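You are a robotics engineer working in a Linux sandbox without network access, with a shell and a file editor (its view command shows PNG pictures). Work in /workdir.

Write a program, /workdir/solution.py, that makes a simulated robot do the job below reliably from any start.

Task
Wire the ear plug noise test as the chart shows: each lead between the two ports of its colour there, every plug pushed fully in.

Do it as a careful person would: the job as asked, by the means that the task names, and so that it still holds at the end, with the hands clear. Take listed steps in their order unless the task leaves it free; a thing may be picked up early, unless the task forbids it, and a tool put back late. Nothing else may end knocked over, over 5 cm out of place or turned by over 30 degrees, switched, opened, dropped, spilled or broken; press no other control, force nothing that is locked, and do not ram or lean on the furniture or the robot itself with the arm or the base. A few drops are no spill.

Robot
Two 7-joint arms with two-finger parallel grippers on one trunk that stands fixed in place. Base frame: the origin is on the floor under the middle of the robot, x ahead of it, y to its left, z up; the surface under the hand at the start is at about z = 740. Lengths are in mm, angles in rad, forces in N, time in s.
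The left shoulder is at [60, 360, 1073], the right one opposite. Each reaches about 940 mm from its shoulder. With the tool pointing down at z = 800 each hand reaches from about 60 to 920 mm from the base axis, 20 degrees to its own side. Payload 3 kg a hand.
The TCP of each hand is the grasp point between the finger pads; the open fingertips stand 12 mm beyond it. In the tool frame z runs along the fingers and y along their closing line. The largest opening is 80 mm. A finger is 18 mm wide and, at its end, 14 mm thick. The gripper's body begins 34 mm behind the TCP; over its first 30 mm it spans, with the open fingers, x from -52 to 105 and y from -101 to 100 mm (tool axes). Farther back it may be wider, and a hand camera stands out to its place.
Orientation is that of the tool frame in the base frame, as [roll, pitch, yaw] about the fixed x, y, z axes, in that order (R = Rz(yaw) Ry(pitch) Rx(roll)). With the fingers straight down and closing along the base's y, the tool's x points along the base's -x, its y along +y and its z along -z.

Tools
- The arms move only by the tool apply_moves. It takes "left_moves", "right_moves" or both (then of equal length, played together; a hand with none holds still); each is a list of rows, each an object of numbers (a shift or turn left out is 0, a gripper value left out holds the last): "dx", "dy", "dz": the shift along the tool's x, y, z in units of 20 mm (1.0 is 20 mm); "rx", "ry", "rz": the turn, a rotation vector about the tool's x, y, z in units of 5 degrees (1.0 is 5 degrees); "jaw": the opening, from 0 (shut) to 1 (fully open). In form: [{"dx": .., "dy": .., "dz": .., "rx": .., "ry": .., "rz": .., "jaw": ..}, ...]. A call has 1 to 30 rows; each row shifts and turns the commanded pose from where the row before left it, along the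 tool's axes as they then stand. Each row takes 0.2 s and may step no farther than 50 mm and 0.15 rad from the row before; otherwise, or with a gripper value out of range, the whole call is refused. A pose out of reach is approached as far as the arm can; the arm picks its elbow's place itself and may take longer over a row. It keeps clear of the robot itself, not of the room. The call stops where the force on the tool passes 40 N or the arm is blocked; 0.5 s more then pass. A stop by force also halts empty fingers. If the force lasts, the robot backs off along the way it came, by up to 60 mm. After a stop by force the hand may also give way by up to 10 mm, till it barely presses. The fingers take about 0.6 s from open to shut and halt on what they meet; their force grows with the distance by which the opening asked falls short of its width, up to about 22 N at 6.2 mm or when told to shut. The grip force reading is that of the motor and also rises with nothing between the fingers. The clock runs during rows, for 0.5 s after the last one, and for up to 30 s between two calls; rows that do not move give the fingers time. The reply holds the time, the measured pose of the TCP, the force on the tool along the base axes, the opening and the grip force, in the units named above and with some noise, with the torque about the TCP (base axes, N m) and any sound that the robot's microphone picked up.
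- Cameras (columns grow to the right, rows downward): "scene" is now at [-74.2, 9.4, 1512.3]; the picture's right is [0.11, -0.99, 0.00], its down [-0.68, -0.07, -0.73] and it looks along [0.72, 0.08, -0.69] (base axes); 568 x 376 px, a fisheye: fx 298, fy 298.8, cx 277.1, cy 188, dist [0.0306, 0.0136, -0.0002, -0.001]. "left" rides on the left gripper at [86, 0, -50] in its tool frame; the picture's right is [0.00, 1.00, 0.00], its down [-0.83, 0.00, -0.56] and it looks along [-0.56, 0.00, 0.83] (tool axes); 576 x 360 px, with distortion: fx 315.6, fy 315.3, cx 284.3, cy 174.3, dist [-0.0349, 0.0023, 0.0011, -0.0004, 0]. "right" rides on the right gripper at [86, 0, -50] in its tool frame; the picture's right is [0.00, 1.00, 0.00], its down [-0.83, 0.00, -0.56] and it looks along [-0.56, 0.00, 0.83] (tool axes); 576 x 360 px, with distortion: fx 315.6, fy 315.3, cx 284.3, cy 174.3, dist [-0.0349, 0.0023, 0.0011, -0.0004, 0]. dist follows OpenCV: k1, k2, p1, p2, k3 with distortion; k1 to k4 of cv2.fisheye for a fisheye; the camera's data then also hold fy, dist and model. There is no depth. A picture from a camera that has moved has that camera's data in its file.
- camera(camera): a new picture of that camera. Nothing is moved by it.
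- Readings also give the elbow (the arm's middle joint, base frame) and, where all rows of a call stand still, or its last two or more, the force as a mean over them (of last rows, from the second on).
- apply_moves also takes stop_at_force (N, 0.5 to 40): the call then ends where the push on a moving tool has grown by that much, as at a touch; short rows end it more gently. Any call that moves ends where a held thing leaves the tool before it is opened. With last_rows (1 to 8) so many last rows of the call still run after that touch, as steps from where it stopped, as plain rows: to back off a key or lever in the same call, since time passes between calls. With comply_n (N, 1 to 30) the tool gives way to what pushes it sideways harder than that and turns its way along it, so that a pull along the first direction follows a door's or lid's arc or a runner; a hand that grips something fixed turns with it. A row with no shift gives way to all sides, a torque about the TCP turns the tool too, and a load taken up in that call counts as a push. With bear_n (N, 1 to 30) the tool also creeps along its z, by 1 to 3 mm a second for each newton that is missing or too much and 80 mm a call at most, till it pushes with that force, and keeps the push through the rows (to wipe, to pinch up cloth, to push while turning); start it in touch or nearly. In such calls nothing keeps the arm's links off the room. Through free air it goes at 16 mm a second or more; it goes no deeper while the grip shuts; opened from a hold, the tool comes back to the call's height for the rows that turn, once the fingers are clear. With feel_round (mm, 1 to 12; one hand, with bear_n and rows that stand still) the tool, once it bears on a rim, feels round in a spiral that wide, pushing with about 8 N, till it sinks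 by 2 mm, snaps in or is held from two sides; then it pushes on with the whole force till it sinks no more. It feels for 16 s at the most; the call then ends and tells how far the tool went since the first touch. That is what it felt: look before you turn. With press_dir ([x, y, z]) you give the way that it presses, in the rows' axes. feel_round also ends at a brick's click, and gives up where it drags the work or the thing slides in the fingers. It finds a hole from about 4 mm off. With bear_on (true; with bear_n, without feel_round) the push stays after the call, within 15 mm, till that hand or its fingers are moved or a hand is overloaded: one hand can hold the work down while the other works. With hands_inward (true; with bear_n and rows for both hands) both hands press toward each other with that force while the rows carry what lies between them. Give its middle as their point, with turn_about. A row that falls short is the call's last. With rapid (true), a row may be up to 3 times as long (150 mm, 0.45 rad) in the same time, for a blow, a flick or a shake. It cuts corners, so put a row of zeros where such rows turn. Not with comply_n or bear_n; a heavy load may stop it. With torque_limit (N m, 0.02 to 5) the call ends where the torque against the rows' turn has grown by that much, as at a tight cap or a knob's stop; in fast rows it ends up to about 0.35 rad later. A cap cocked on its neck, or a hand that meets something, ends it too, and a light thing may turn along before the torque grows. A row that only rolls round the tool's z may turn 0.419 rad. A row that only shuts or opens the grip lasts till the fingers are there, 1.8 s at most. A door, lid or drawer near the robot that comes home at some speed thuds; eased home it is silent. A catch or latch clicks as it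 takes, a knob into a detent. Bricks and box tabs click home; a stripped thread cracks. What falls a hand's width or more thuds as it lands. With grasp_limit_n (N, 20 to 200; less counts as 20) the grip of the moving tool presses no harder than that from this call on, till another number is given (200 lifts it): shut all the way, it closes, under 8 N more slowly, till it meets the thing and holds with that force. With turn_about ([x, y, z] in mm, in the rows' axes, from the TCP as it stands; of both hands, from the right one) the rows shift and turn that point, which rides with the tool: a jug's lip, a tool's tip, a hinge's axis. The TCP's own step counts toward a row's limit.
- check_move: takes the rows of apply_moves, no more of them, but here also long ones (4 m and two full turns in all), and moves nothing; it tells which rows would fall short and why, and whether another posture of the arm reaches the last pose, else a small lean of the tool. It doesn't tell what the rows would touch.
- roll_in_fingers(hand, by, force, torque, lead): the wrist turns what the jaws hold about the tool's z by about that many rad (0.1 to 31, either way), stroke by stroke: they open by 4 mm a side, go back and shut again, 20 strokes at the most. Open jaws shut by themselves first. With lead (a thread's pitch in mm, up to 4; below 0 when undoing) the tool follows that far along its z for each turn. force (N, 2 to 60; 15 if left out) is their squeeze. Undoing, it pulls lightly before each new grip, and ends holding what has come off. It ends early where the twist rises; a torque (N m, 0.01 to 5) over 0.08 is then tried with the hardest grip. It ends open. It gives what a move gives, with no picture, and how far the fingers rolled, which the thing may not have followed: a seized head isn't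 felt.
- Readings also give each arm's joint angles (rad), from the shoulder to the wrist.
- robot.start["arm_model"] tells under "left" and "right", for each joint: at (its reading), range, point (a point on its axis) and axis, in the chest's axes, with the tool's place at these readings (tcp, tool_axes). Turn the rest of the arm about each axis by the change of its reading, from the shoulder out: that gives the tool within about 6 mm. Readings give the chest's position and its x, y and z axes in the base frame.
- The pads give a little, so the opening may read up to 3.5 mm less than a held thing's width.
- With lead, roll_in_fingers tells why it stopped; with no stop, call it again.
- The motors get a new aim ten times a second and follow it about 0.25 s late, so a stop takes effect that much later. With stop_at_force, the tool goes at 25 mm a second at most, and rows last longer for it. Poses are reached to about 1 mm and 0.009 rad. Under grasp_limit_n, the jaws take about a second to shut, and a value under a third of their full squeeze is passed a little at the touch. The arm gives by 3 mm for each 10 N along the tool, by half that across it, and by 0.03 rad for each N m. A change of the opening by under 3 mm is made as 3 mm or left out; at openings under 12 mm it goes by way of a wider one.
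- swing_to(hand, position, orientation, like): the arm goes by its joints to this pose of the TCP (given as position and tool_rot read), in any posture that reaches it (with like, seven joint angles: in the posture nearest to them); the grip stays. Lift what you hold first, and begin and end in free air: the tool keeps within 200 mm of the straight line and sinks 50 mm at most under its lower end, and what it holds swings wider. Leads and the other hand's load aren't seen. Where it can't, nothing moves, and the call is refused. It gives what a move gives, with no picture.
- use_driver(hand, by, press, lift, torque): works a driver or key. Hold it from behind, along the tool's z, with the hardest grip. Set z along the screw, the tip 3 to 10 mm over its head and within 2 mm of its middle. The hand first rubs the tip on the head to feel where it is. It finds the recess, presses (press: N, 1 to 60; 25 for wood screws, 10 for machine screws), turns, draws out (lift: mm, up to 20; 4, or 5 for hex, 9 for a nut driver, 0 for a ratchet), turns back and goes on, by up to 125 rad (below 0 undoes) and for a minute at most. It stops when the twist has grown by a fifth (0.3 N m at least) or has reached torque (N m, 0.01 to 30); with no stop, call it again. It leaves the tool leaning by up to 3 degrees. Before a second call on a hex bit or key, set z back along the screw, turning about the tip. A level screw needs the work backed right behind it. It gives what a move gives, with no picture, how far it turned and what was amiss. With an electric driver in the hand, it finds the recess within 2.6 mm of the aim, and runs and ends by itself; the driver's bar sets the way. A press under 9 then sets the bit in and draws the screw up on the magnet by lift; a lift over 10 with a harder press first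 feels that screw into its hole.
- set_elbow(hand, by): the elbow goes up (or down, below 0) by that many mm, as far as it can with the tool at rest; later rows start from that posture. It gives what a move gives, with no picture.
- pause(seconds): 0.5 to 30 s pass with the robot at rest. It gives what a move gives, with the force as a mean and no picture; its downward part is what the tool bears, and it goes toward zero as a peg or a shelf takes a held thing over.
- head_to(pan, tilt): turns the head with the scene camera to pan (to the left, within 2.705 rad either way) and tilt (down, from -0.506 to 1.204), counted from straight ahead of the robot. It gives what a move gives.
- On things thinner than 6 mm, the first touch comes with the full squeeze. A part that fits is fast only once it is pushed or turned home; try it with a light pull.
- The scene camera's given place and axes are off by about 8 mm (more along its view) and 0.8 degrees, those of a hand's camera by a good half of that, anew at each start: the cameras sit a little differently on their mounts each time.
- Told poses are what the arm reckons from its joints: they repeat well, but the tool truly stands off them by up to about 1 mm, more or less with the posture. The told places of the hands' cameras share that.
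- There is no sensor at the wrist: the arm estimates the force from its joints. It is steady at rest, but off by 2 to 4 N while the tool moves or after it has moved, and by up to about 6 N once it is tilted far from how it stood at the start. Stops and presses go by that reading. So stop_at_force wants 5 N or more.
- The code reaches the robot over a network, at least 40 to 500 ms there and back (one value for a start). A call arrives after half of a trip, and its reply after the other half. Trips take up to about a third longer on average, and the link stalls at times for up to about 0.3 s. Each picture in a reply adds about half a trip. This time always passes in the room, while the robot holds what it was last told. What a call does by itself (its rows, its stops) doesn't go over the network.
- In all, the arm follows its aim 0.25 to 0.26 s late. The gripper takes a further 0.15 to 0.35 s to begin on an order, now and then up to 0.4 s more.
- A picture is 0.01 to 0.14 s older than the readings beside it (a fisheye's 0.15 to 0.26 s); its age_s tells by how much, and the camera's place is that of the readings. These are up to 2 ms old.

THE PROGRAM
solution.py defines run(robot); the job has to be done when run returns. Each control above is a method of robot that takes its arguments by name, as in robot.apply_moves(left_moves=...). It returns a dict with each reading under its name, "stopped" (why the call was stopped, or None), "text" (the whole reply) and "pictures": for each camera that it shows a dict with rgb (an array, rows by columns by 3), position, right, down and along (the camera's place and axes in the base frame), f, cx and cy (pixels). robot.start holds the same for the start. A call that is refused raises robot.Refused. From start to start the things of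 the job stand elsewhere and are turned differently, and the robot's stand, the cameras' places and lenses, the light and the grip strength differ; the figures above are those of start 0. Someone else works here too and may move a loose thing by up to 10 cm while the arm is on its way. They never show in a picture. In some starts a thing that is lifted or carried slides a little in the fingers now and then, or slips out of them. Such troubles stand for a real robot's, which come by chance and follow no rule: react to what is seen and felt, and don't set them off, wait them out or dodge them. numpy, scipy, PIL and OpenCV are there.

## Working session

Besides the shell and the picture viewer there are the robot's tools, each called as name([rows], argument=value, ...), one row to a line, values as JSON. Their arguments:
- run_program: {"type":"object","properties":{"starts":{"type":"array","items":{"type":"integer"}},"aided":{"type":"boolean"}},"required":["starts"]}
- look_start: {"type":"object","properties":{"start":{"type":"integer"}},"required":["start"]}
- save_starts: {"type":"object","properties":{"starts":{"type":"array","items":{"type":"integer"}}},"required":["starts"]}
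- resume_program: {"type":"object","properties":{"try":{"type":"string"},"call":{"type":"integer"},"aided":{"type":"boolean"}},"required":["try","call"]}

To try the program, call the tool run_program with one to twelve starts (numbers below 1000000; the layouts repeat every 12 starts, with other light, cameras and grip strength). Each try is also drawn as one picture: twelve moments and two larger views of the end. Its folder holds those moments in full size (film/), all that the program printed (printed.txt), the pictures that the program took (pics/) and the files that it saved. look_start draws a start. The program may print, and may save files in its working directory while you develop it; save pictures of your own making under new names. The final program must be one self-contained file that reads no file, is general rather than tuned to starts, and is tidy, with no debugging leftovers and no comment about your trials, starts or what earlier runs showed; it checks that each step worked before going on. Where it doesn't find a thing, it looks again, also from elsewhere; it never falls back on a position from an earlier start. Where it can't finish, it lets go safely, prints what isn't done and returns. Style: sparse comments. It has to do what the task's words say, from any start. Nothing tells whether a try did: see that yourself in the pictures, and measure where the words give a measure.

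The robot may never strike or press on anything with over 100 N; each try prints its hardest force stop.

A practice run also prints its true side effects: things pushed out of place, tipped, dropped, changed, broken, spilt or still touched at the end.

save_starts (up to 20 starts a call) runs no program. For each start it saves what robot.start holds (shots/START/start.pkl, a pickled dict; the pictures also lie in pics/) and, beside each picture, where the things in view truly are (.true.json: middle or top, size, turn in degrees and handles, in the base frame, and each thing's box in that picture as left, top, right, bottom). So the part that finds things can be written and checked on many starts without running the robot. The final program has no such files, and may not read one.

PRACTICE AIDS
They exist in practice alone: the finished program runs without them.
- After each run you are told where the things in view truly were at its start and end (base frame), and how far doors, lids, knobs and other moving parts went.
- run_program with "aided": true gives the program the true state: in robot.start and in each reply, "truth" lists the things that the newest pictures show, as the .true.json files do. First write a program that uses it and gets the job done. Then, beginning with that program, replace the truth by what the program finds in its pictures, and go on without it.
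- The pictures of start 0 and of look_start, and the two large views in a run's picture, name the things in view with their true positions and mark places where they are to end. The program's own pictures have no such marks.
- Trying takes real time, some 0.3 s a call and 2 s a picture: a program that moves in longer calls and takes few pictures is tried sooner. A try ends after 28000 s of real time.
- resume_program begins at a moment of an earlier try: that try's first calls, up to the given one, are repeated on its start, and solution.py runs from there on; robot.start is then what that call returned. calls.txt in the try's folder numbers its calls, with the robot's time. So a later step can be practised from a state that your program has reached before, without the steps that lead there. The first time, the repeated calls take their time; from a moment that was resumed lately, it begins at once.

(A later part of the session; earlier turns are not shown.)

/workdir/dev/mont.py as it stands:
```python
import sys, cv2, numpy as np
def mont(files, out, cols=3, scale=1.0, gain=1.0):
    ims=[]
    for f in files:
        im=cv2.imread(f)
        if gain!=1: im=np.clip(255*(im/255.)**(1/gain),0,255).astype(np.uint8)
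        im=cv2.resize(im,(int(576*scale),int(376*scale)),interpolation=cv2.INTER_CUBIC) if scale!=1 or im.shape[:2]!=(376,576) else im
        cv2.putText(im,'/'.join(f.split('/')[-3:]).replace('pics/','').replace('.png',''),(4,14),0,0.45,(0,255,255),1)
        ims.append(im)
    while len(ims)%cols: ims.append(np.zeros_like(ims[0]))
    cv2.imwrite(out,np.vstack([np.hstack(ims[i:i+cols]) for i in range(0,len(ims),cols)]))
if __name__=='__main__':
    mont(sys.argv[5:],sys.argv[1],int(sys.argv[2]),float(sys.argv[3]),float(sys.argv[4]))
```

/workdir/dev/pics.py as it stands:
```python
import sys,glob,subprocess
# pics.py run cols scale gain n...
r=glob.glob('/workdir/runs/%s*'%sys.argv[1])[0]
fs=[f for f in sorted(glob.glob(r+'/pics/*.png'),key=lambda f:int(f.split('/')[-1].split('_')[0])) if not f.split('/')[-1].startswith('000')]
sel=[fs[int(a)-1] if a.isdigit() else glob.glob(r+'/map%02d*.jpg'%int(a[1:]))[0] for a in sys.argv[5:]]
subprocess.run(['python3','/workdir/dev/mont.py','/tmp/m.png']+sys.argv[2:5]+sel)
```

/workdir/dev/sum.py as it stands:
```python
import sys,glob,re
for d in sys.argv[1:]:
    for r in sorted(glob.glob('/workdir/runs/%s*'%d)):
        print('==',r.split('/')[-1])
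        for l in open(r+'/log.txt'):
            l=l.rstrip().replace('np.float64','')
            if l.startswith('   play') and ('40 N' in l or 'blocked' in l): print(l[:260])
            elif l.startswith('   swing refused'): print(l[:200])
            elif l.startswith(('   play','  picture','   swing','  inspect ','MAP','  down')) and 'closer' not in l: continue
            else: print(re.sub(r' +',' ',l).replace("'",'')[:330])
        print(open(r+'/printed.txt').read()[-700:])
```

```bash
cd /workdir && python3 dev/sum.py 020_start49 020_start52 | grep -v "ring off\|^options\|push back\|shut in\|^ battery\|^ test\|^ level\|^ speaker" | cut -c1-200 | head -190
```

```text
== 020_start49
sockets [3, 4, 6, 4, 3, 3, 3, 3] mount [1.4659, 0.52801, -3.98121, 0.00678, -0.00477, -0.00861]
sockets [3, 6, 5, 4, 6, 4, 4, 3] mount [0.84701, 0.74334, -4.18914, 0.0078, -0.00501, -0.00843]
limits (array([-328., 30.]), array([489., 238.]))
 lay red at (-88, 197, -140)
 pinch -83.0 77.0 deg -83 tilt 24 open 39 over 28 fwd True cost 3.2
 lay blue at (164, 220, 42)
 pinch 20.0 113.0 deg 8 tilt 8 open 25 over 160 fwd True cost 7.7
 lay yellow at (40, 109, -67)
 pinch -38.0 51.0 deg -64 tilt 24 open 39 over 28 fwd True cost 4.1
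 lay red at (344, 129, 31)
 pinch 180.0 45.0 deg -32 tilt 24 open 39 over 28 fwd True cost 4.2
 grip blue [500.9 196.8 754.9] -85 -> level meter LEFT back 0.0
 held [0.4 1.5 0.2] 0.70
 held [0.8 1.4 0.5] 0.70
 poke 0 0 depth 6.8 side 0.3 up -0.2
 push [-0. 0. 0.] snap F [-8.9 0.8 -0.5]
 grip blue [645.6 380.8 754.9] -34 -> test ears LEFT back 10.0
 held [-0.8 1.3 -0.7] 0.80
 held [-1.2 1.3 -0.2] 0.79
 held [-0.4 1.1 -0. ] 0.79
 poke 0 0 depth 8.7 side -0.3 up -0.4
 push [1. 0.5 0.4] snap F [-8.3 0.4 -1.5]
 grip green [453.6 117. 754.9] -139 -> level meter POWER back 0.0
 held [3.4 1.1 0.2] 0.61
 poke 0 0 depth 1.8 side -0.2 up -0.1
 again depth 4.2 False F [ 0.2 -0.4 -0.5]
 push [-0.8 0.1 -0.2] snap F [-11.7 -1.1 -0.8]
 grip green [711.3 427.1 754.9] 66 -> battery pack POWER back 0.0
 held [-4.4 1.2 1.3] 0.68
 held [-4.6 1.3 1.3] 0.67
 poke 0 0 depth 4.0 side -0.3 up -0.4
 again depth 6.0 False F [-1.1 -0.1 -0.1]
 push [ 0.8 -0.2 0.1] snap F [-9.8 1.1 1.6]
 grip red [829.8 433.5 754.9] 22 -> test ears RIGHT back 0.0
 held [-1.4 1.1 0.1] 0.73
 held [-2.8 0.8 0.1] 0.70
 poke 0 0 depth 8.7 side -0.2 up 0.0
 push [0. 0.4 0.2] None F [-10.7 -2. -0.3]
 push [1.9 0.5 0. ] snap F [-13.4 -1.4 -0.8]
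 lay red at (-194, 170, -106)
 pinch -183.0 156.0 deg -112 tilt 0 open 22 over -35 fwd True cost 0.6
 grip red [437.7 126.5 754.9] -115 -> level meter RIGHT back 0.0
 held [ 1.2 1.6 -0.4] 0.72
 poke 0 0 depth 8.6 side 0.1 up 0.5
 push [-0.2 0.3 -0.4] snap F [-12.2 -0.2 -1.3]
 inspect closer battery pack POWER -10.5 0.01
 inspect closer battery pack POWER 3.5 0.01
 lay yellow at (-98, 190, -105)
 pinch 44.0 140.0 deg -21 tilt 0 open 19 over -23 fwd True cost 1.8
SETBACK the lead is caught on something
 inspect closer test ears LEFT 4.0 0.56
 inspect closer test ears LEFT 4.5 0.55
 inspect closer battery pack POWER 2.5 0.01
 inspect closer battery pack POWER 3.0 0.01
SETBACK the fingers met something at the test ears LEFT socket
 inspect closer test ears LEFT 4.5 0.62
 inspect closer test ears LEFT 4.5 0.63
 inspect closer battery pack POWER 3.5 0.01
 inspect closer battery pack POWER -8.5 0.01
SETBACK the fingers met something at the test ears LEFT socket
 inspect closer test ears LEFT 4.5 0.67
 inspect closer test ears LEFT 4.5 0.66
 inspect closer battery pack POWER 1.5 0.01
 inspect closer battery pack POWER 3.0 0.01
 push [-0.8 4. 0.2] None F [-12.6 -3. 1.7]
 push [-0.5 3.9 0.4] None F [-18.8 -0.6 2.5]
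 push [-0.5 3.6 0.4] None F [-25. 3.5 2.7]
 push [ 0.6 2.1 -0.1] None F [-35. 5.2 4.4]
SETBACK the blue plug did not seat in the test ears LEFT socket
 inspect closer battery pack POWER 7.0 0.01
 inspect closer battery pack POWER 3.5 0.01
 push [-0.3 0.2 -0.1] None F [-13.7 -6.2 3.1]
 push [-0.2 0.4 -0.2] None F [-21.8 -9.7 4.5]
 push [ 0.2 0.4 -0.4] None F [-29.8 -10.9 5.8]
 push [ 4. 0.1 -1.5] None F [-32.9 -11.9 2.9]
SETBACK the blue plug did not seat in the test ears LEFT socket
 inspect closer battery pack POWER 7.0 0.01
 inspect closer battery pack POWER 6.0 0.01
 push [-1.2 0.1 -0.1] None F [-14.7 -5.5 3.5]
 push [-1. 0.2 -0.1] None F [-22.1 -7.9 5.1]
 push [-0.7 0.4 -0.3] None F [-31.8 -10.9 7.4]
 push [ 4.1 0.1 -0.8] None F [-32. -10.3 4.1]
SETBACK the blue plug did not seat in the test ears LEFT socket
 inspect closer battery pack POWER 1.5 0.01
 inspect closer battery pack POWER 5.0 0.01
 lay yellow at (-126, 155, -90)
 pinch 6.0 226.0 deg -13 tilt 8 open 15 over 16 fwd True cost 1.6
   play 18 {'stop_at_force': 6} [538.9 295.5 753.6] F [-0.6 -0.7  2.3] op 15.4 q [ 0.2  0.5 -0.   2.5  0.2  0.  -0.3]  stopped in row 16 (left hand): the force on the tool passed its limit at 40 N (th
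 inspect closer battery pack POWER 6.5 0.01
 inspect closer battery pack POWER 9.5 0.01
 grip yellow [493.3 167.1 754.9] -71 -> level meter TONE back 0.0
 held [ 2.2 0.9 -0.4] 0.59
 poke 0 0 depth 3.5 side 0.3 up -0.4
 again depth 8.4 False F [-8.2 -1.8 -0.7]
 push [ 0.3 0.1 -0.2] snap F [-11.6 -1.1 -0.2]
 inspect closer battery pack POWER 6.5 0.00
 inspect closer battery pack POWER -13.5 0.01
 grip yellow [766.5 418.4 754.9] 35 -> speaker INPUT back 0.0
 held [-8.2 0.8 0.6] 0.69
 trouble with plug in hand: the yellow plug has slipped in the fingers
SETBACK the yellow plug has slipped in the fingers
 inspect closer battery pack POWER 7.5 0.01
 inspect closer battery pack POWER 8.0 0.01
 grip yellow [785. 431.2 754.9] 9 -> speaker INPUT back 0.0
 held [-4. 1.3 0.6] 0.69
 poke 0 0 depth 5.0 side 0.4 up -1.4
 push [-2.8 0.1 0.3] None F [-17.1 -3.5 0. ]
 push [ 1.2 -0.1 0.3] snap F [-14.3 -2.7 0.7]
 inspect closer battery pack POWER 5.0 0.01
 inspect closer battery pack POWER 9.5 0.01
 inspect closer speaker INPUT -0.5 0.68
 inspect closer test ears LEFT -1.5 0.69
 inspect closer test ears RIGHT -1.5 0.76
 inspect closer level meter TONE -2.0 0.71
 inspect closer level meter LEFT -1.5 0.59
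 inspect closer level meter RIGHT -1.5 0.72
 inspect closer level meter POWER -3.5 0.67
 inspect closer battery pack POWER 8.0 0.01
 inspect closer battery pack POWER 6.5 0.01
 inspect closer battery pack POWER -4.0 0.01
 inspect closer battery pack POWER -9.5 0.01
Setback: the lead is caught on something
Setback: the fingers met something at the test ears LEFT socket
Setback: the fingers met something at the test ears LEFT socket
Setback: the blue plug did not seat in the test ears LEFT socket
Setback: the blue plug did not seat in the test ears LEFT socket
Setback: the blue plug did not seat in the test ears LEFT socket
Setback: the yellow plug has slipped in the fingers
Not done: no plug is seated in test ears LEFT

== 020_start52
sockets [4, 6, 7, 5, 6, 5, 5, 3] mount [4.07302, -3.07607, -0.50601, -0.0093, 0.0012, -0.00192]
sockets [4, 6, 6, 6, 6, 7, 5, 4] mount [4.03183, -3.26147, -0.28394, -0.01069, 0.00032, -0.00173]
limits (array([-334., 38.]), array([412., 237.]))
 lay blue at (110, 228, 44)
 pinch 137.0 55.0 deg -17 tilt 24 open 57 over 40 fwd True cost 5.2
 lay blue at (-192, 60, -56)
 pinch -232.0 69.0 deg -57 tilt 8 open 25 over 20 fwd True cost 4.0
 grip blue [539.2 14.4 754.9] -53 -> level meter LEFT back 0.0
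 held [1.4 0.2 0.2] 0.73
 poke 0 0 depth 7.9 side 0.7 up 0.3
 push [-0.2 0.2 -0.2] snap F [-14.6 -2.1 0.2]
 grip blue [630.8 345.7 754.9] 19 -> test ears LEFT back 0.0
 held [ 1.6 0.1 -0.6] 0.83
 poke 0 0 depth 7.6 side 0.2 up 0.2
 push [-0.7 0.4 -0.7] snap F [-11.6 -1.5 1.2]
 lay red at (100, 103, -7)
 pinch 210.0 109.0 deg 224 tilt 0 open 22 over -23 fwd False cost 1.0
 grip red [718.3 239.8 754.9] -6 -> test ears RIGHT back 0.0
 held [-1.8 0.5 -0.1] 0.64
 poke 0 0 depth 7.5 side 0.3 up 0.3
SETBACK the red plug did not seat in the test ears RIGHT socket
 inspect closer test ears RIGHT 2.5 0.66
 inspect closer test ears RIGHT 2.0 0.66
 push [-0.7 0.1 -0.1] snap F [-13.6 -5.9 3. ]
 lay red at (-255, 111, -110)
 pinch -265.0 94.0 deg -83 tilt 0 open 36 over -14 fwd True cost 1.5
 grip red [470.1 3.5 754.9] -114 -> level meter RIGHT back 0.0
 held [-0.2 0.6 -0.4] 0.82
 held [-0.6 0.8 0.5] 0.80
 poke 0 0 depth 5.4 side 0.5 up -0.1
 again depth 11.7 False F [-2.3 1.8 0.1]
 push [ 0.5 -0.1 0.1] snap F [-8.4 0.8 0.9]
 grip green [406.8 7.6 754.9] -137 -> battery pack POWER back 0.0
 held [-5.4 0.6 -0. ] 0.74
 poke 0 0 depth 4.2 side 0.8 up 0.3
 again depth 6.1 False F [-0.5 1.5 1.2]
 push [ 0.2 -0.1 0.2] None F [-7.8 0.8 2.6]
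 push [ 1.8 -0.2 0. ] snap F [-14.3 1.4 4.2]
 lay green at (5, 140, 1)
 pinch 122.0 157.0 deg 36 tilt 0 open 19 over -23 fwd True cost 6.9
 grip green [623.8 196.4 754.9] 1 -> level meter POWER back 0.0
 held [-2.8 0.2 1. ] 0.80
 held [-3.4 0.8 0.9] 0.76
 held [-2. 0.2 0.9] 0.81
 poke 0 0 depth 1.3 side 0.3 up 0.2
 again depth 5.1 False F [-6.6 0.4 3. ]
 push [ 0.6 0.1 -0.2] snap F [-8.1 1.5 2.5]
 grip yellow [448.5 131.9 754.9] -142 -> level meter TONE back 0.0
 held [-0.6 0.4 -1.9] 0.75
 held [-0.2 0.8 -0.2] 0.77
 held [ 0.8 0.2 -0.1] 0.75
 poke 0 0 depth 7.0 side 0.3 up -0.5
 push [ 0.6 0.2 -0.1] snap F [-8.4 1.9 1.1]
 grip yellow [798.4 408.2 754.9] 14 -> speaker INPUT back 0.0
 held [-2.2 0.2 -0.1] 0.71
 poke 0 0 depth 0.7 side 0.2 up 0.3
 again depth 6.2 False F [-5.6 3.9 0.8]
 push [-1. 0.4 -0.7] snap F [-14.9 -0.9 2.8]
```

```bash
cd /workdir && sed -n 400,428p runs/020_start45/log.txt | cut -c1-230; sed -n 330,342p runs/020_start45/log.txt | cut -c1-260; grep -n "push back" runs/020_start54/log.txt; grep -n "speaker \[" runs/020_start54/log.txt
```

```text
MAP map13_survey clock 530.2
options [('r', 202, 90, 24, np.int64(0)), ('y', 192, 208, 49, np.int64(0)), ('y', -266, 200, -137, np.int64(0)), ('g', 289, 166, 48, np.int64(1)), ('g', -170, 136, -134, np.int64(1))]
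  shut in? green -170.0 0.0 0.0
   play 15 {} [709.6 281.5 864.8] F [ 2.2 -2.  -2.9] op 80.0 q [-0.1  0.6  0.2  1.7  0.   0.9 -2.3]  
  picture 70 left
MAP map14_close clock 537.9
  lay red at (109, 61, -30)
  pinch 52.0 149.0 deg 25 tilt 8 open 15 over 136 fwd True cost 5.7
   play 25 {} [593.7 239.  843.4] F [ 0.3 -0.4 -1.6] op 14.6 q [ 0.4  0.4 -0.2  2.3 -0.1  0.4  0.8]  
   play 1 {} [593.3 239.  798.5] F [ 2.7 -0.4 -1.3] op 14.6 q [ 0.4  0.5 -0.2  2.3 -0.1  0.3  0.8]  
   play 3 {'stop_at_force': 9} [593.4 239.3 775.1] F [ 2.7  0.9 -2.1] op 14.6 q [ 0.4  0.5 -0.1  2.3 -0.1  0.2  0.8]  
   play 1 {} [593.3 239.  773.1] F [ 1.6 -1.1 -0.3] op 14.6 q [ 0.4  0.5 -0.1  2.3 -0.1  0.2  0.8]  
   play 18 {'stop_at_force': 6} [593.4 239.4 753.6] F [ 2.3  1.7 -0.3] op 14.6 q [ 0.4  0.6 -0.1  2.3 -0.1  0.2  0.8]  stopped in row 18 (left hand): TOUCH; the commanded pose now lies on the row's line, as far along as the tool g
  down: off [-0.1  0.1  0.5]
   play 1 {} [593.4 239.4 753.6] F [ 2.6  1.8 -0.4] op 3.2 q [ 0.4  0.6 -0.1  2.3 -0.1  0.2  0.8]  
   play 21 {'stop_at_force': 9} [571.1 285.4 780.8] F [ 1.5 -1.6 -1.6] op 3.2 q [ 0.   0.5  0.1  2.4  0.   0.2 -0.4]  
  picture 71 left
   play 6 {'stop_at_force': 8} [556.4 294.4 759.2] F [ 3.6  0.  -2. ] op 3.2 q [-0.   0.5  0.1  2.4  0.   0.1 -0.4]  
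   play 1 {} [556.4 294.4 759.2] F [ 3.3  0.4 -2.2] op 15.2 q [-0.   0.5  0.1  2.4  0.   0.1 -0.4]  
   play 6 {} [555.8 294.8 970.1] F [ 1.4 -0.6 -2.1] op 15.2 q [-0.1 -0.1  0.2  2.5  0.1  0.6 -0.5]  
   swing [0.1 0.1 0. ] [ 0.2 -0.1  0.2] q [ 0.1  0.4 -0.1  1.6 -0.1  1.3 -0.7] 
  picture 72 left
   swing [-0.1 -0.8 -0.3] [0.  0.2 0.2] q [ 0.3  0.   0.   2.1 -0.1  1.2 -0.4] 
  picture 73 left
   swing [-0.3 -0.1  0. ] [ 0.1  0.2 -0.2] q [ 0.7 -0.2  0.   2.4 -0.   1.2 -0.1] 
  picture 74 left
  inspect test ears LEFT -1.5 0.68
  inspect level meter LEFT 2.5 0.56
   play 4 {} [538.3  79.2 931.1] F [ 0.9 -0.3 -0.6] op 15.2 q [ 0.6  0.2 -0.1  2.2  0.   0.8 -0.3]  
  poke 0 0 depth 8.0 side 0.0 up -0.0
   play 6 {'stop_at_force': 28} [597.2  76.7 787.9] F [-7.9 10.5 -1.6] op 13.8 q [ 0.2  0.7  0.4  1.9  2.  -0.1 -2.3] snap 
  push [0.6 0.2 0. ] snap F [-13.    1.9  -1.6]
   play 1 {'stop_at_force': 26} [597.2  76.8 787.9] F [-6.9  9.  -1.9] op 13.8 q [ 0.2  0.7  0.4  1.9  2.  -0.1 -2.3]  
   play 1 {} [597.2  76.7 787.9] F [ 0.9  2.  -2.7] op 25.8 q [ 0.2  0.7  0.4  1.9  2.  -0.1 -2.3]  
   play 7 {} [567.1 106.8 858.1] F [ 2.2 -0.2 -3.3] op 25.8 q [-0.2  0.6  0.8  2.1  1.8 -0.2 -2.2]  
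   play 1 {} [563.9 106.8 858.4] F [ 2.1 -1.6 -2. ] op 25.8 q [-0.2  0.6  0.8  2.1  1.8 -0.2 -2.2]  
   play 1 {} [565.3 111.2 856.5] F [ 2.3  0.8 -2.6] op 25.8 q [-0.2  0.6  0.8  2.1  1.8 -0.2 -2.2]  
SETBACK the hand did not get to where it was sent
  picture 59 left
   play 2 {} [565.3 110.9 882.3] F [ 1.8  1.2 -4.9] op 25.8 q [-0.4  0.6  1.   2.1  1.9 -0.4 -2.4]  
   play 4 {} [507.4 171.1 965.4] F [ 1.7 -0.9 -4.4] op 25.8 q [-0.5  0.3  1.   2.   2.8 -0.6 -3.3]  
   play 1 {} [507.2 171.6 965.3] F [ 2.6 -2.  -3.5] op 25.8 q [-0.5  0.3  1.   2.   2.8 -0.6 -3.3]  
33:  push back speaker INPUT by 2.0 True
41:  push back level meter POWER by 1.3 True
45:  push back level meter TONE by 1.2 True
53:  push back test ears RIGHT by 0.9 True
58:  push back test ears LEFT by 1.2 True
67:  push back battery pack POWER by 1.3 True
26:  speaker [901.9 301.6 780.3] -47.4
93:  speaker [903.4 299.1 780.5] -46.3
```

```bash
cd /workdir && python3 dev/pics.py 020_start45 2 1.0 1.2 70 71 72 73 74 75
```

```text
(no output)
```

View /tmp/m.png

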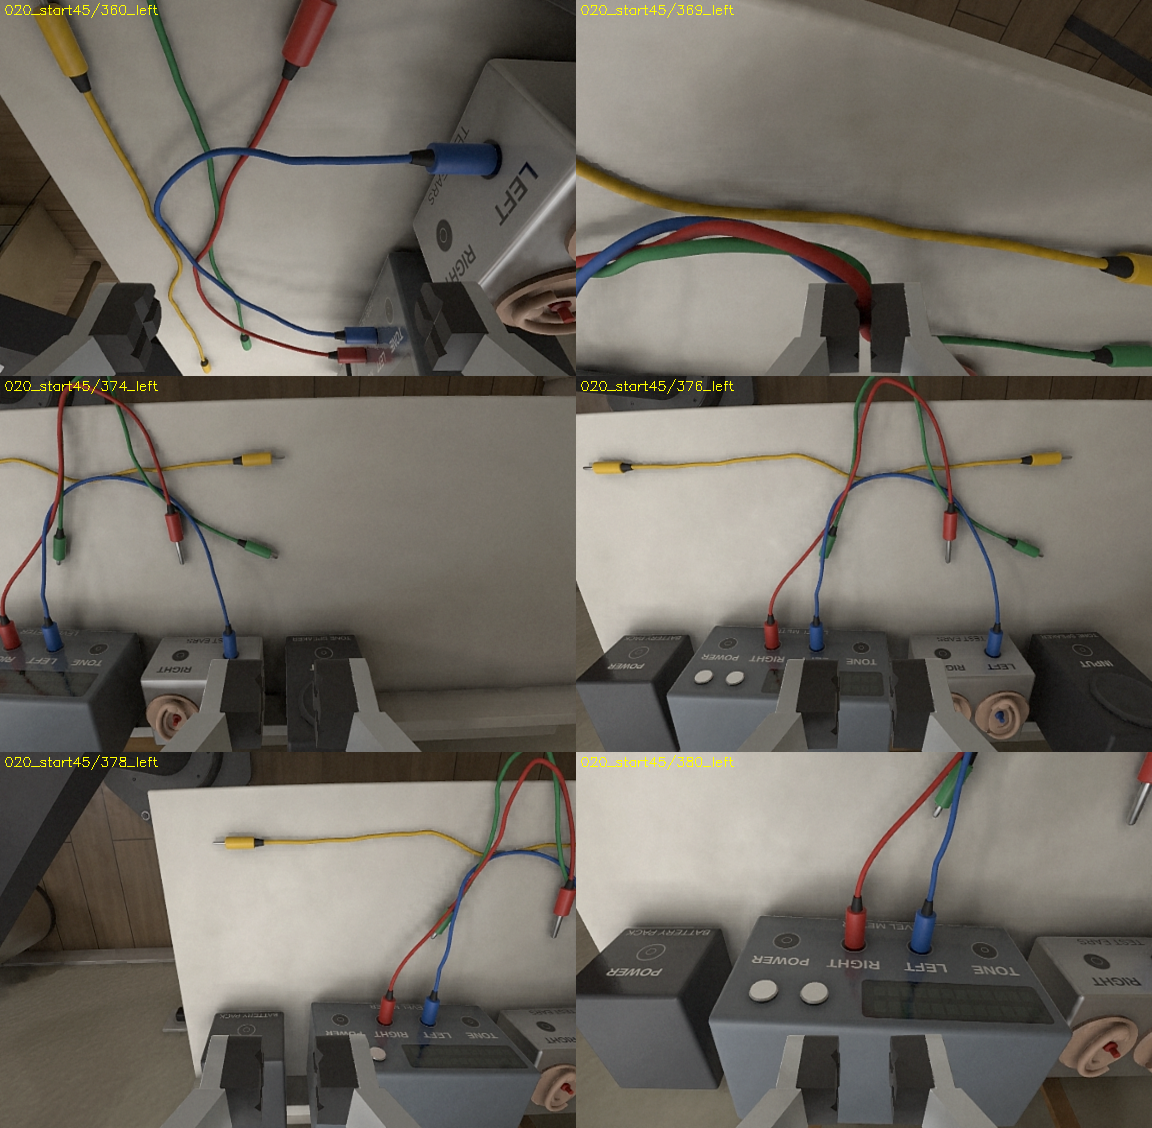

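```bash
cd /workdir && sed -n 27,46p runs/020_start54/log.txt | cut -c1-330; grep -n -B6 "not where it was" runs/020_start54/log.txt | head -24 | cut -c1-220; grep -A8 "STALL" runs/020_start54/log.txt | head -14 | cut -c1-300; grep -B6 "STALL" runs/020_start54/log.txt | head -7 | cut -c1-300
```

```text
   play 6 {} [ 619.9  175.8 1010.4] F [-1.1  1.2  1. ] op 80.1 q [-1.1  0.6  1.4  2.5  0.  -0.2 -0.8]  
  picture 11 left
   swing [ 0.1  0.2 -0.2] [-0.1  0.1  0.3] q [-0.5  0.6  0.5  1.7  0.7  0.5 -1.6] 
   play 3 {} [858.7 343.4 858.7] F [-0.5  1.9 -1.4] op 21.6 q [-0.4  1.   0.5  1.4  0.7  0.4 -1.5]  
   play 4 {} [883.2 319.3 789.2] F [0.1 0.6 1.2] op 21.6 q [-0.3  1.2  0.5  1.2  0.6  0.4 -1.5]  
   play 21 {'stop_at_force': 21} [893.  311.1 789.5] F [0.2 2.6 0.3] op 21.6 q [-0.2  1.2  0.4  1.1  0.6  0.4 -1.5]  stopped in row 13 (left hand): TOUCH; the commanded pose now lies on the row's line, as far along as the tool got
  push back speaker INPUT by 2.0 True
   play 1 {} [883.1 320.  801. ] F [1.3 0.1 0.7] op 21.6 q [-0.3  1.1  0.5  1.2  0.6  0.4 -1.5]  
   play 2 {} [850.9 351.6 870.6] F [0.2 0.5 0.8] op 21.6 q [-0.4  0.9  0.5  1.5  0.7  0.4 -1.5]  
   play 5 {} [795.5 405.3 970. ] F [-0.5  0.3 -0.1] op 21.6 q [-0.2  0.6  0.1  1.6  0.3  0.8 -1.1]  
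   swing [-0.2 -0.4 -0.4] [-0.   0.1  0.1] q [-1.   0.9  1.4  2.4 -2.   0.4  1.1] 
   play 3 {} [571.4  29.1 859.3] F [-0.3  0.8 -0.5] op 21.6 q [-0.7  1.2  1.2  2.2 -2.3  0.5  1.2]  
   play 4 {} [595.3   5.1 788.9] F [0.2 2.1 1.3] op 21.6 q [-0.6  1.4  1.1  2.  -2.4  0.5  1.2]  
   play 21 {'stop_at_force': 21} [604.6  -3.3 788.8] F [-1.2  1.5 -0.3] op 21.6 q [-0.6  1.4  1.1  1.9 -2.4  0.5  1.2]  stopped in row 15 (left hand): TOUCH; the commanded pose now lies on the row's line, as far along as the tool got
  push back level meter POWER by 1.3 True
   play 1 {} [595.5   4.9 801.4] F [-0.4  0.1  0.6] op 21.6 q [-0.6  1.3  1.1  2.  -2.4  0.5  1.2]  
   play 7 {} [706.  115.1 789.5] F [0.1 0.3 0.6] op 21.6 q [-0.6  1.3  0.9  1.7 -2.   0.1  0.8]  
   play 21 {'stop_at_force': 21} [715.6 107.7 788.5] F [-0.6  2.   1.2] op 21.6 q [-0.6  1.3  0.9  1.7 -1.9  0.1  0.7]  stopped in row 15 (left hand): TOUCH; the commanded pose now lies on the row's line, as far along as the tool got
  push back level meter TONE by 1.2 True
   play 1 {} [706.4 114.7 801.1] F [ 0.4  2.  -1.2] op 21.6 q [-0.6  1.2  0.9  1.7 -2.   0.1  0.8]  
607-  inspect battery pack POWER -4.0 0.67
608-MAP map23_survey clock 792.8
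609-options [('y', 316, 167, 46, 0), ('y', -142, 134, -131, 0)]
610-   play 8 {} [596.3 156.6 849.8] F [ 1.4  1.3 -0.7] op 80.1 q [ 0.1  0.4  0.2  2.2  0.1  0.6 -1.5]  
611-  picture 88 left
612-MAP map24_close clock 798.1
613:SETBACK the yellow plug is not where it was
--
628-  inspect battery pack POWER -3.5 0.67
629-MAP map25_survey clock 811.4
630-options [('y', 316, 167, 46, 0), ('y', -142, 134, -129, 0)]
631-   play 8 {} [596.1 157.  850.5] F [ 1.  -1.5 -0.9] op 80.1 q [ 0.1  0.4  0.3  2.2  0.1  0.6 -1.5]  
632-  picture 93 left
633-MAP map26_close clock 817.5
634:SETBACK the yellow plug is not where it was
--
649-  inspect battery pack POWER -3.5 0.66
650-MAP map27_survey clock 829.9
651-options [('y', 316, 167, 47, 0), ('y', -142, 134, -130, 0)]
652-   play 8 {} [596.6 157.2 850.5] F [-0.1 -0.9 -0.8] op 80.1 q [ 0.1  0.4  0.3  2.2  0.1  0.5 -1.5]  
653-  picture 98 left
654-MAP map28_close clock 835.8
655:SETBACK the yellow plug is not where it was
--
  STALL in travel
   play 3 {} [808.  417.  970.4] F [ 1.4 -1.4  0.4] op 23.1 q [-0.1  0.8 -0.   1.2  0.   1.2 -0.9]  
   swing [-0.2  0.3 -0.1] [-0.2  0.   0.1] q [-0.1  0.8 -0.   1.   0.   1.3 -0.9] 
   play 3 {} [861.9 396.9 943.5] F [ 0.6 -1.3 -1.3] op 23.1 q [-0.   1.2 -0.   0.5  0.   1.5 -0.9]  
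   play 1 {} [862.5 395.9 942.7] F [0.2 0.3 0.1] op 23.1 q [-0.   1.2 -0.   0.5  0.   1.5 -0.9]  
   play 1 {} [862.3 394.9 941.8] F [ 1.3 -0.1  0.6] op 23.1 q [-0.   1.2 -0.   0.5  0.   1.5 -0.9]  
SETBACK the hand did not get to where it was sent
  picture 132 left
   play 2 {} [860.8 395.  966.8] F [ 1.2 -1.  -2.1] op 23.1 q [-0.   1.1 -0.   0.6  0.   1.4 -0.9]  
--
  STALL in travel
   play 3 {} [808.6 414.3 969.4] F [ 0.  -1.1 -0.4] op 23.1 q [-0.1  0.8 -0.   1.2  0.   1.2 -0.9]  
   swing [ 0.2 -0.6  0. ] [ 0.   0.1 -0.1] q [-0.1  0.8 -0.   1.1  0.   1.2 -0.9] 
   play 3 {} [862.3 396.3 943.3] F [ 0.9 -0.4 -1.2] op 23.1 q [-0.   1.2 -0.   0.5  0.   1.5 -0.9]  
   play 11 {} [826.3 321.4 931.4] F [ 1.  -1.1 -0.8] op 23.1 q [ 0.1  0.9 -0.   1.1  0.   1.2 -0.8]  
  picture 131 left
  inspect closer speaker INPUT -14.0 0.32
   play 2 {} [864.  359.2 931. ] F [ 0.6 -1.9 -0.3] op 23.1 q [ 0.   1.2 -0.   0.4  0.   1.5 -0.8]  
   play 1 {} [864.2 360.8 930.7] F [ 1.6 -1.1 -0.8] op 23.1 q [ 0.   1.2 -0.   0.5  0.   1.4 -0.8]  
   play 1 {} [864.7 362.  930.3] F [ 0.7 -2.  -0.4] op 23.1 q [ 0.   1.2 -0.   0.5  0.   1.4 -0.8]  
  STALL in travel
```

```bash
cd /workdir && python3 dev/pics.py 020_start54 2 1.0 1.3 m1 m7 m11 m15 m19 m23 m24 88
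```

```text
(no output)
```

View /tmp/m.png

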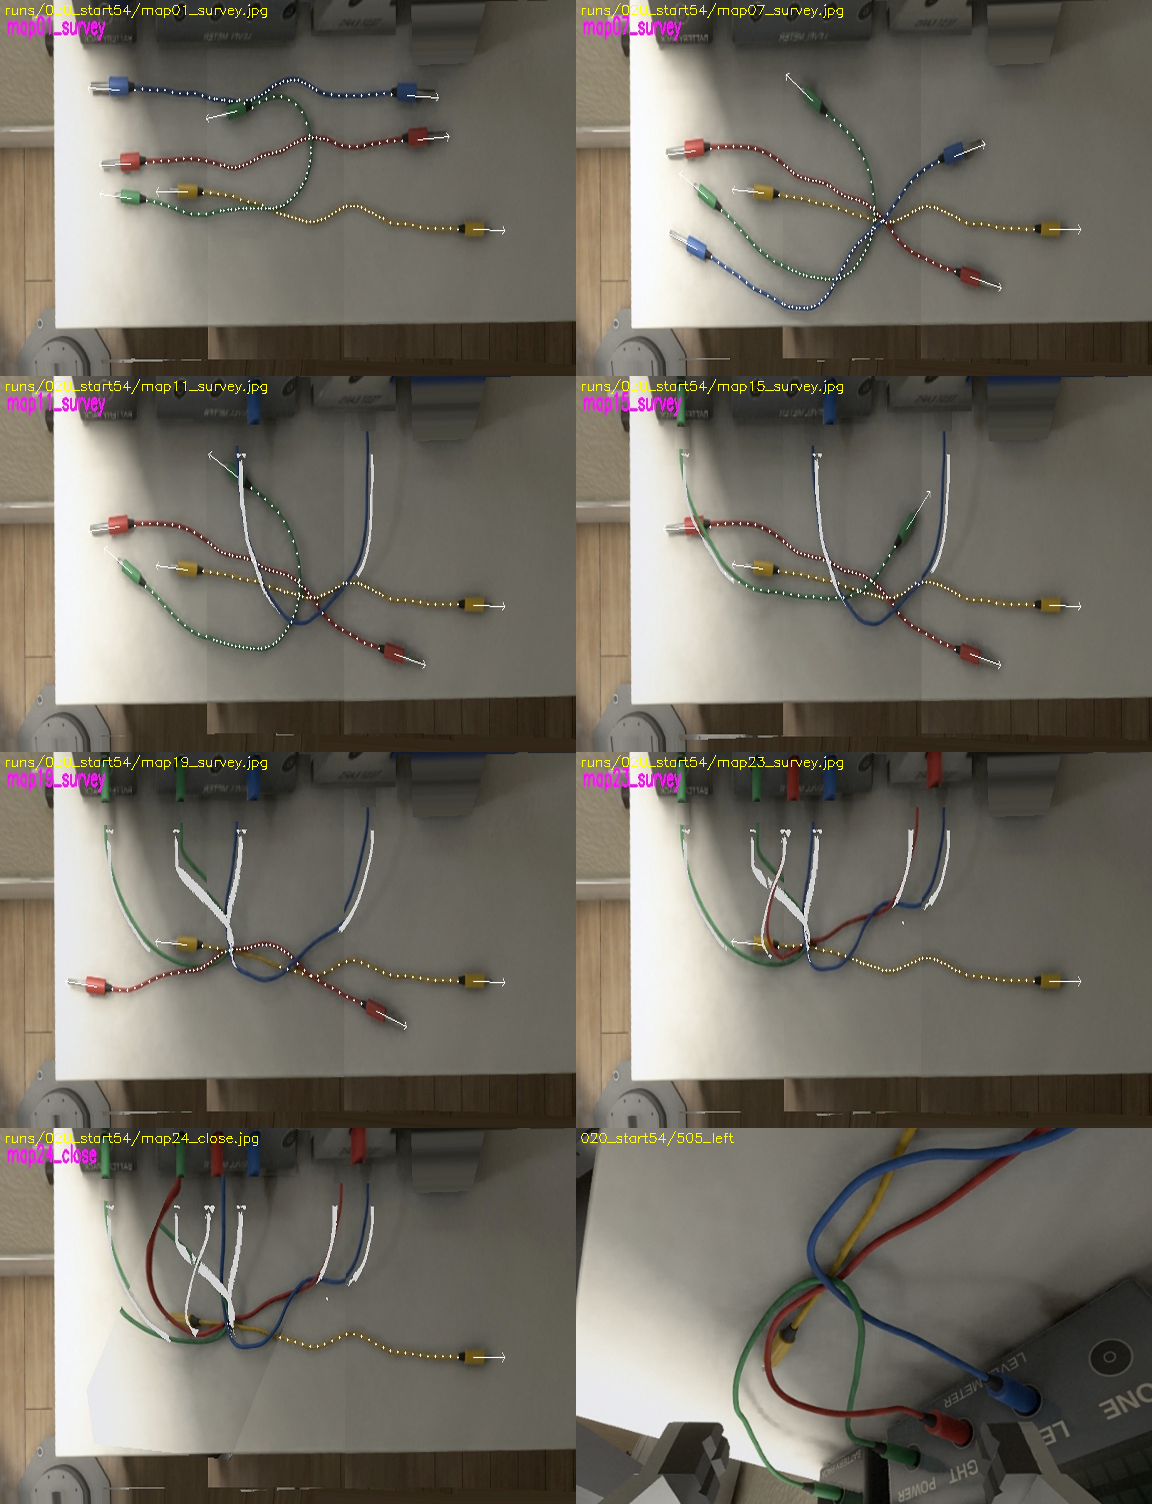

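```bash
cd /workdir && for r in runs/01[6-9]* runs/020*; do echo "$r: $(grep 'push back' $r/log.txt | sed 's/  push back //; s/level meter/m/; s/test ears/e/; s/battery pack POWER/bat/; s/speaker INPUT/sp/; s/ by//; s/True//; s/False/free/' | tr '\n' ';' | cut -c1-330)"; grep -h "^  speaker \[" $r/log.txt | tr '\n' ' '; echo; done; grep -n "40 N" runs/020_start45/log.txt runs/020_start49/log.txt | cut -c1-420 | head -4; grep -c . runs/020_start45/calls.txt
```

```text
runs/016_start12: 
  speaker [850.3 280.6 780.2] -45.4 
runs/016_start16: 
  speaker [892.7 291.9 780.6] -45.5 
runs/016_start17: 
  speaker [851.  284.1 780.4] -46.2 
runs/016_start18: 
  speaker [904.2 303.6 780.7] -47.7 
runs/017_start0: speaker most 25  1.8;battery pack most 18  5.9;m most 23  -0.4;e most 17  -0.3;
  speaker [852.  281.8 780.5] -45.6   speaker [852.9 279.6 780.6] -44.8 
runs/017_start1: e most 36 free 24.8;battery pack most 36  18.9;m most 23  0.4;speaker most 28  5.6;e most 13  0.1;
  speaker [882.3 317.4 780.3] -45.8   speaker [882.4 309.2 780.1] -45.2 
runs/017_start16: speaker most 35 free 29.9;m most 34  2.0;e most 9 free 4.7;e most 4 free 0.1;speaker most 8 free -0.1;
  speaker [893.1 291.7 780.5] -45.0   speaker [913.3 271.2 780.6] -44.6 
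runs/017_start18: speaker most 38 free 29.8;battery pack most 22  1.4;m most 20  1.2;e most 10  0.8;speaker most 8 free 0.2;
  speaker [904.7 303.4 780.4] -47.7   speaker [925.6 281.8 780.5] -44.9 
runs/018_start22: sp 11.9 ;sp 17.6 ;sp 17.6 ;m TONE 16.4 free;e RIGHT 14.1 free;e LEFT 14.8 free;e RIGHT 28.0 free;e LEFT 28.7 free;e RIGHT 30.8 ;e LEFT 28.9 ;e RIGHT 30.5 ;bat 5.2 ;bat 5.3 ;
  speaker [875.9 258.  780.5] -31.9   speaker [903.5 257.5 780.1] -45.7 
runs/018_start28: 

runs/018_start30: sp 16.7 free;sp 30.0 free;sp 30.0 ;m POWER 0.5 ;m TONE 0.4 ;e RIGHT 0.5 ;e LEFT 0.6 ;bat 0.3 ;
  speaker [903.4 302.4 780.5] -47.4   speaker [924.4 280.7 780.6] -45.8 
runs/019_start33: 

runs/019_start34: sp 13.9 free;sp 14.1 ;m TONE 1.1 ;m POWER 5.6 ;m TONE 12.1 ;m POWER 10.5 ;m TONE 28.9 free;m POWER 14.3 ;m TONE 29.1 ;m POWER 14.3 ;e RIGHT 14.3 free;e LEFT 14.5 free;e RIGHT 27.0 free;e LEFT 23.7 ;e RIGHT 27.7 ;e LEFT 26.5 ;e RIGHT 28.9 ;e LEFT 26.5 ;bat 4.5 ;bat 4.5 ;
  speaker [878.6 255.6 780.2] -31.5   speaker [898.8 254.8 780.3] -45.5 
runs/019_start40: sp 16.7 free;sp 30.2 free;sp 30.3 free;m POWER 8.4 ;m TONE 1.6 ;m POWER 25.8 free;m TONE 11.8 ;m POWER 27.4 ;m TONE 11.8 ;e LEFT 12.7 free;e RIGHT 10.6 ;e LEFT 14.0 ;e RIGHT 14.2 ;e LEFT 15.2 ;e RIGHT 14.2 ;bat 2.2 ;bat 2.0 ;
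  speaker [893.1 292.7 780.3] -46.0   speaker [914.3 271.  780. ] -45.1 
runs/019_start42: sp 15.7 free;sp 30.2 free;sp 30.4 ;m POWER -0.8 ;m TONE -0.3 ;e RIGHT 0.7 ;e LEFT 1.7 ;bat -0.4 ;
  speaker [904.2 303.3 780.3] -48.2   speaker [926.4 281.9 780.4] -45.0 
runs/020_start45: sp 15.3 free;sp 20.2 ;sp 19.9 ;m TONE 11.4 ;m POWER 4.1 ;m TONE 13.7 ;m POWER 20.1 free;m TONE 18.6 ;m POWER 26.4 ;m TONE 20.0 ;m POWER 26.8 ;e LEFT 0.4 ;e RIGHT -0.4 ;bat 2.6 ;bat 19.7 free;bat 27.0 ;bat 27.3 ;
  speaker [835.1 293.1 780.8] -40.1   speaker [851.7 280.4 780.7] -44.8 
runs/020_start49: sp 2.4 ;sp 5.8 ;sp 5.6 ;m TONE 1.0 ;m POWER 0.9 ;e LEFT 10.7 ;e RIGHT 13.4 free;e LEFT 22.1 free;e RIGHT 19.7 ;e LEFT 24.7 ;e RIGHT 25.4 ;e LEFT 26.1 ;e RIGHT 25.3 ;bat 16.7 free;bat 18.6 ;
  speaker [882.  317.1 780.4] -49.3   speaker [882.9 309.7 780.3] -45.7 
runs/020_start52: sp 15.5 free;sp 29.0 free;sp 29.1 ;m POWER 4.0 ;m TONE 1.0 ;m POWER 20.9 free;m TONE 10.7 ;m POWER 26.7 ;m TONE 11.5 ;m POWER 26.7 ;e LEFT 11.7 ;e RIGHT 9.0 ;e LEFT 13.1 ;e RIGHT 13.6 ;e LEFT 14.5 ;e RIGHT 13.7 ;bat 0.7 ;
  speaker [894.1 291.9 780.3] -46.5   speaker [914.8 269.6 780.2] -46.7 
runs/020_start54: sp 2.0 ;m POWER 1.3 ;m TONE 1.2 ;e RIGHT 0.9 ;e LEFT 1.2 ;bat 1.3 ;
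  speaker [901.9 301.6 780.3] -47.4   speaker [903.4 299.1 780.5] -46.3 
runs/020_start49/log.txt:859:   play 18 {'stop_at_force': 6} [538.9 295.5 753.6] F [-0.6 -0.7  2.3] op 15.4 q [ 0.2  0.5 -0.   2.5  0.2  0.  -0.3]  stopped in row 16 (left hand): the force on the tool passed its limit at 40 N (the readings are from after the stop); the commanded pose is now the measured one
843
```

```bash
cd /workdir && python3 dev/pics.py 020_start49 2 0.9 1.5 m1 m3 m5 m7 m9 m13 m17 m19 m23 m25 m28 m30
```

```text
(no output)
```

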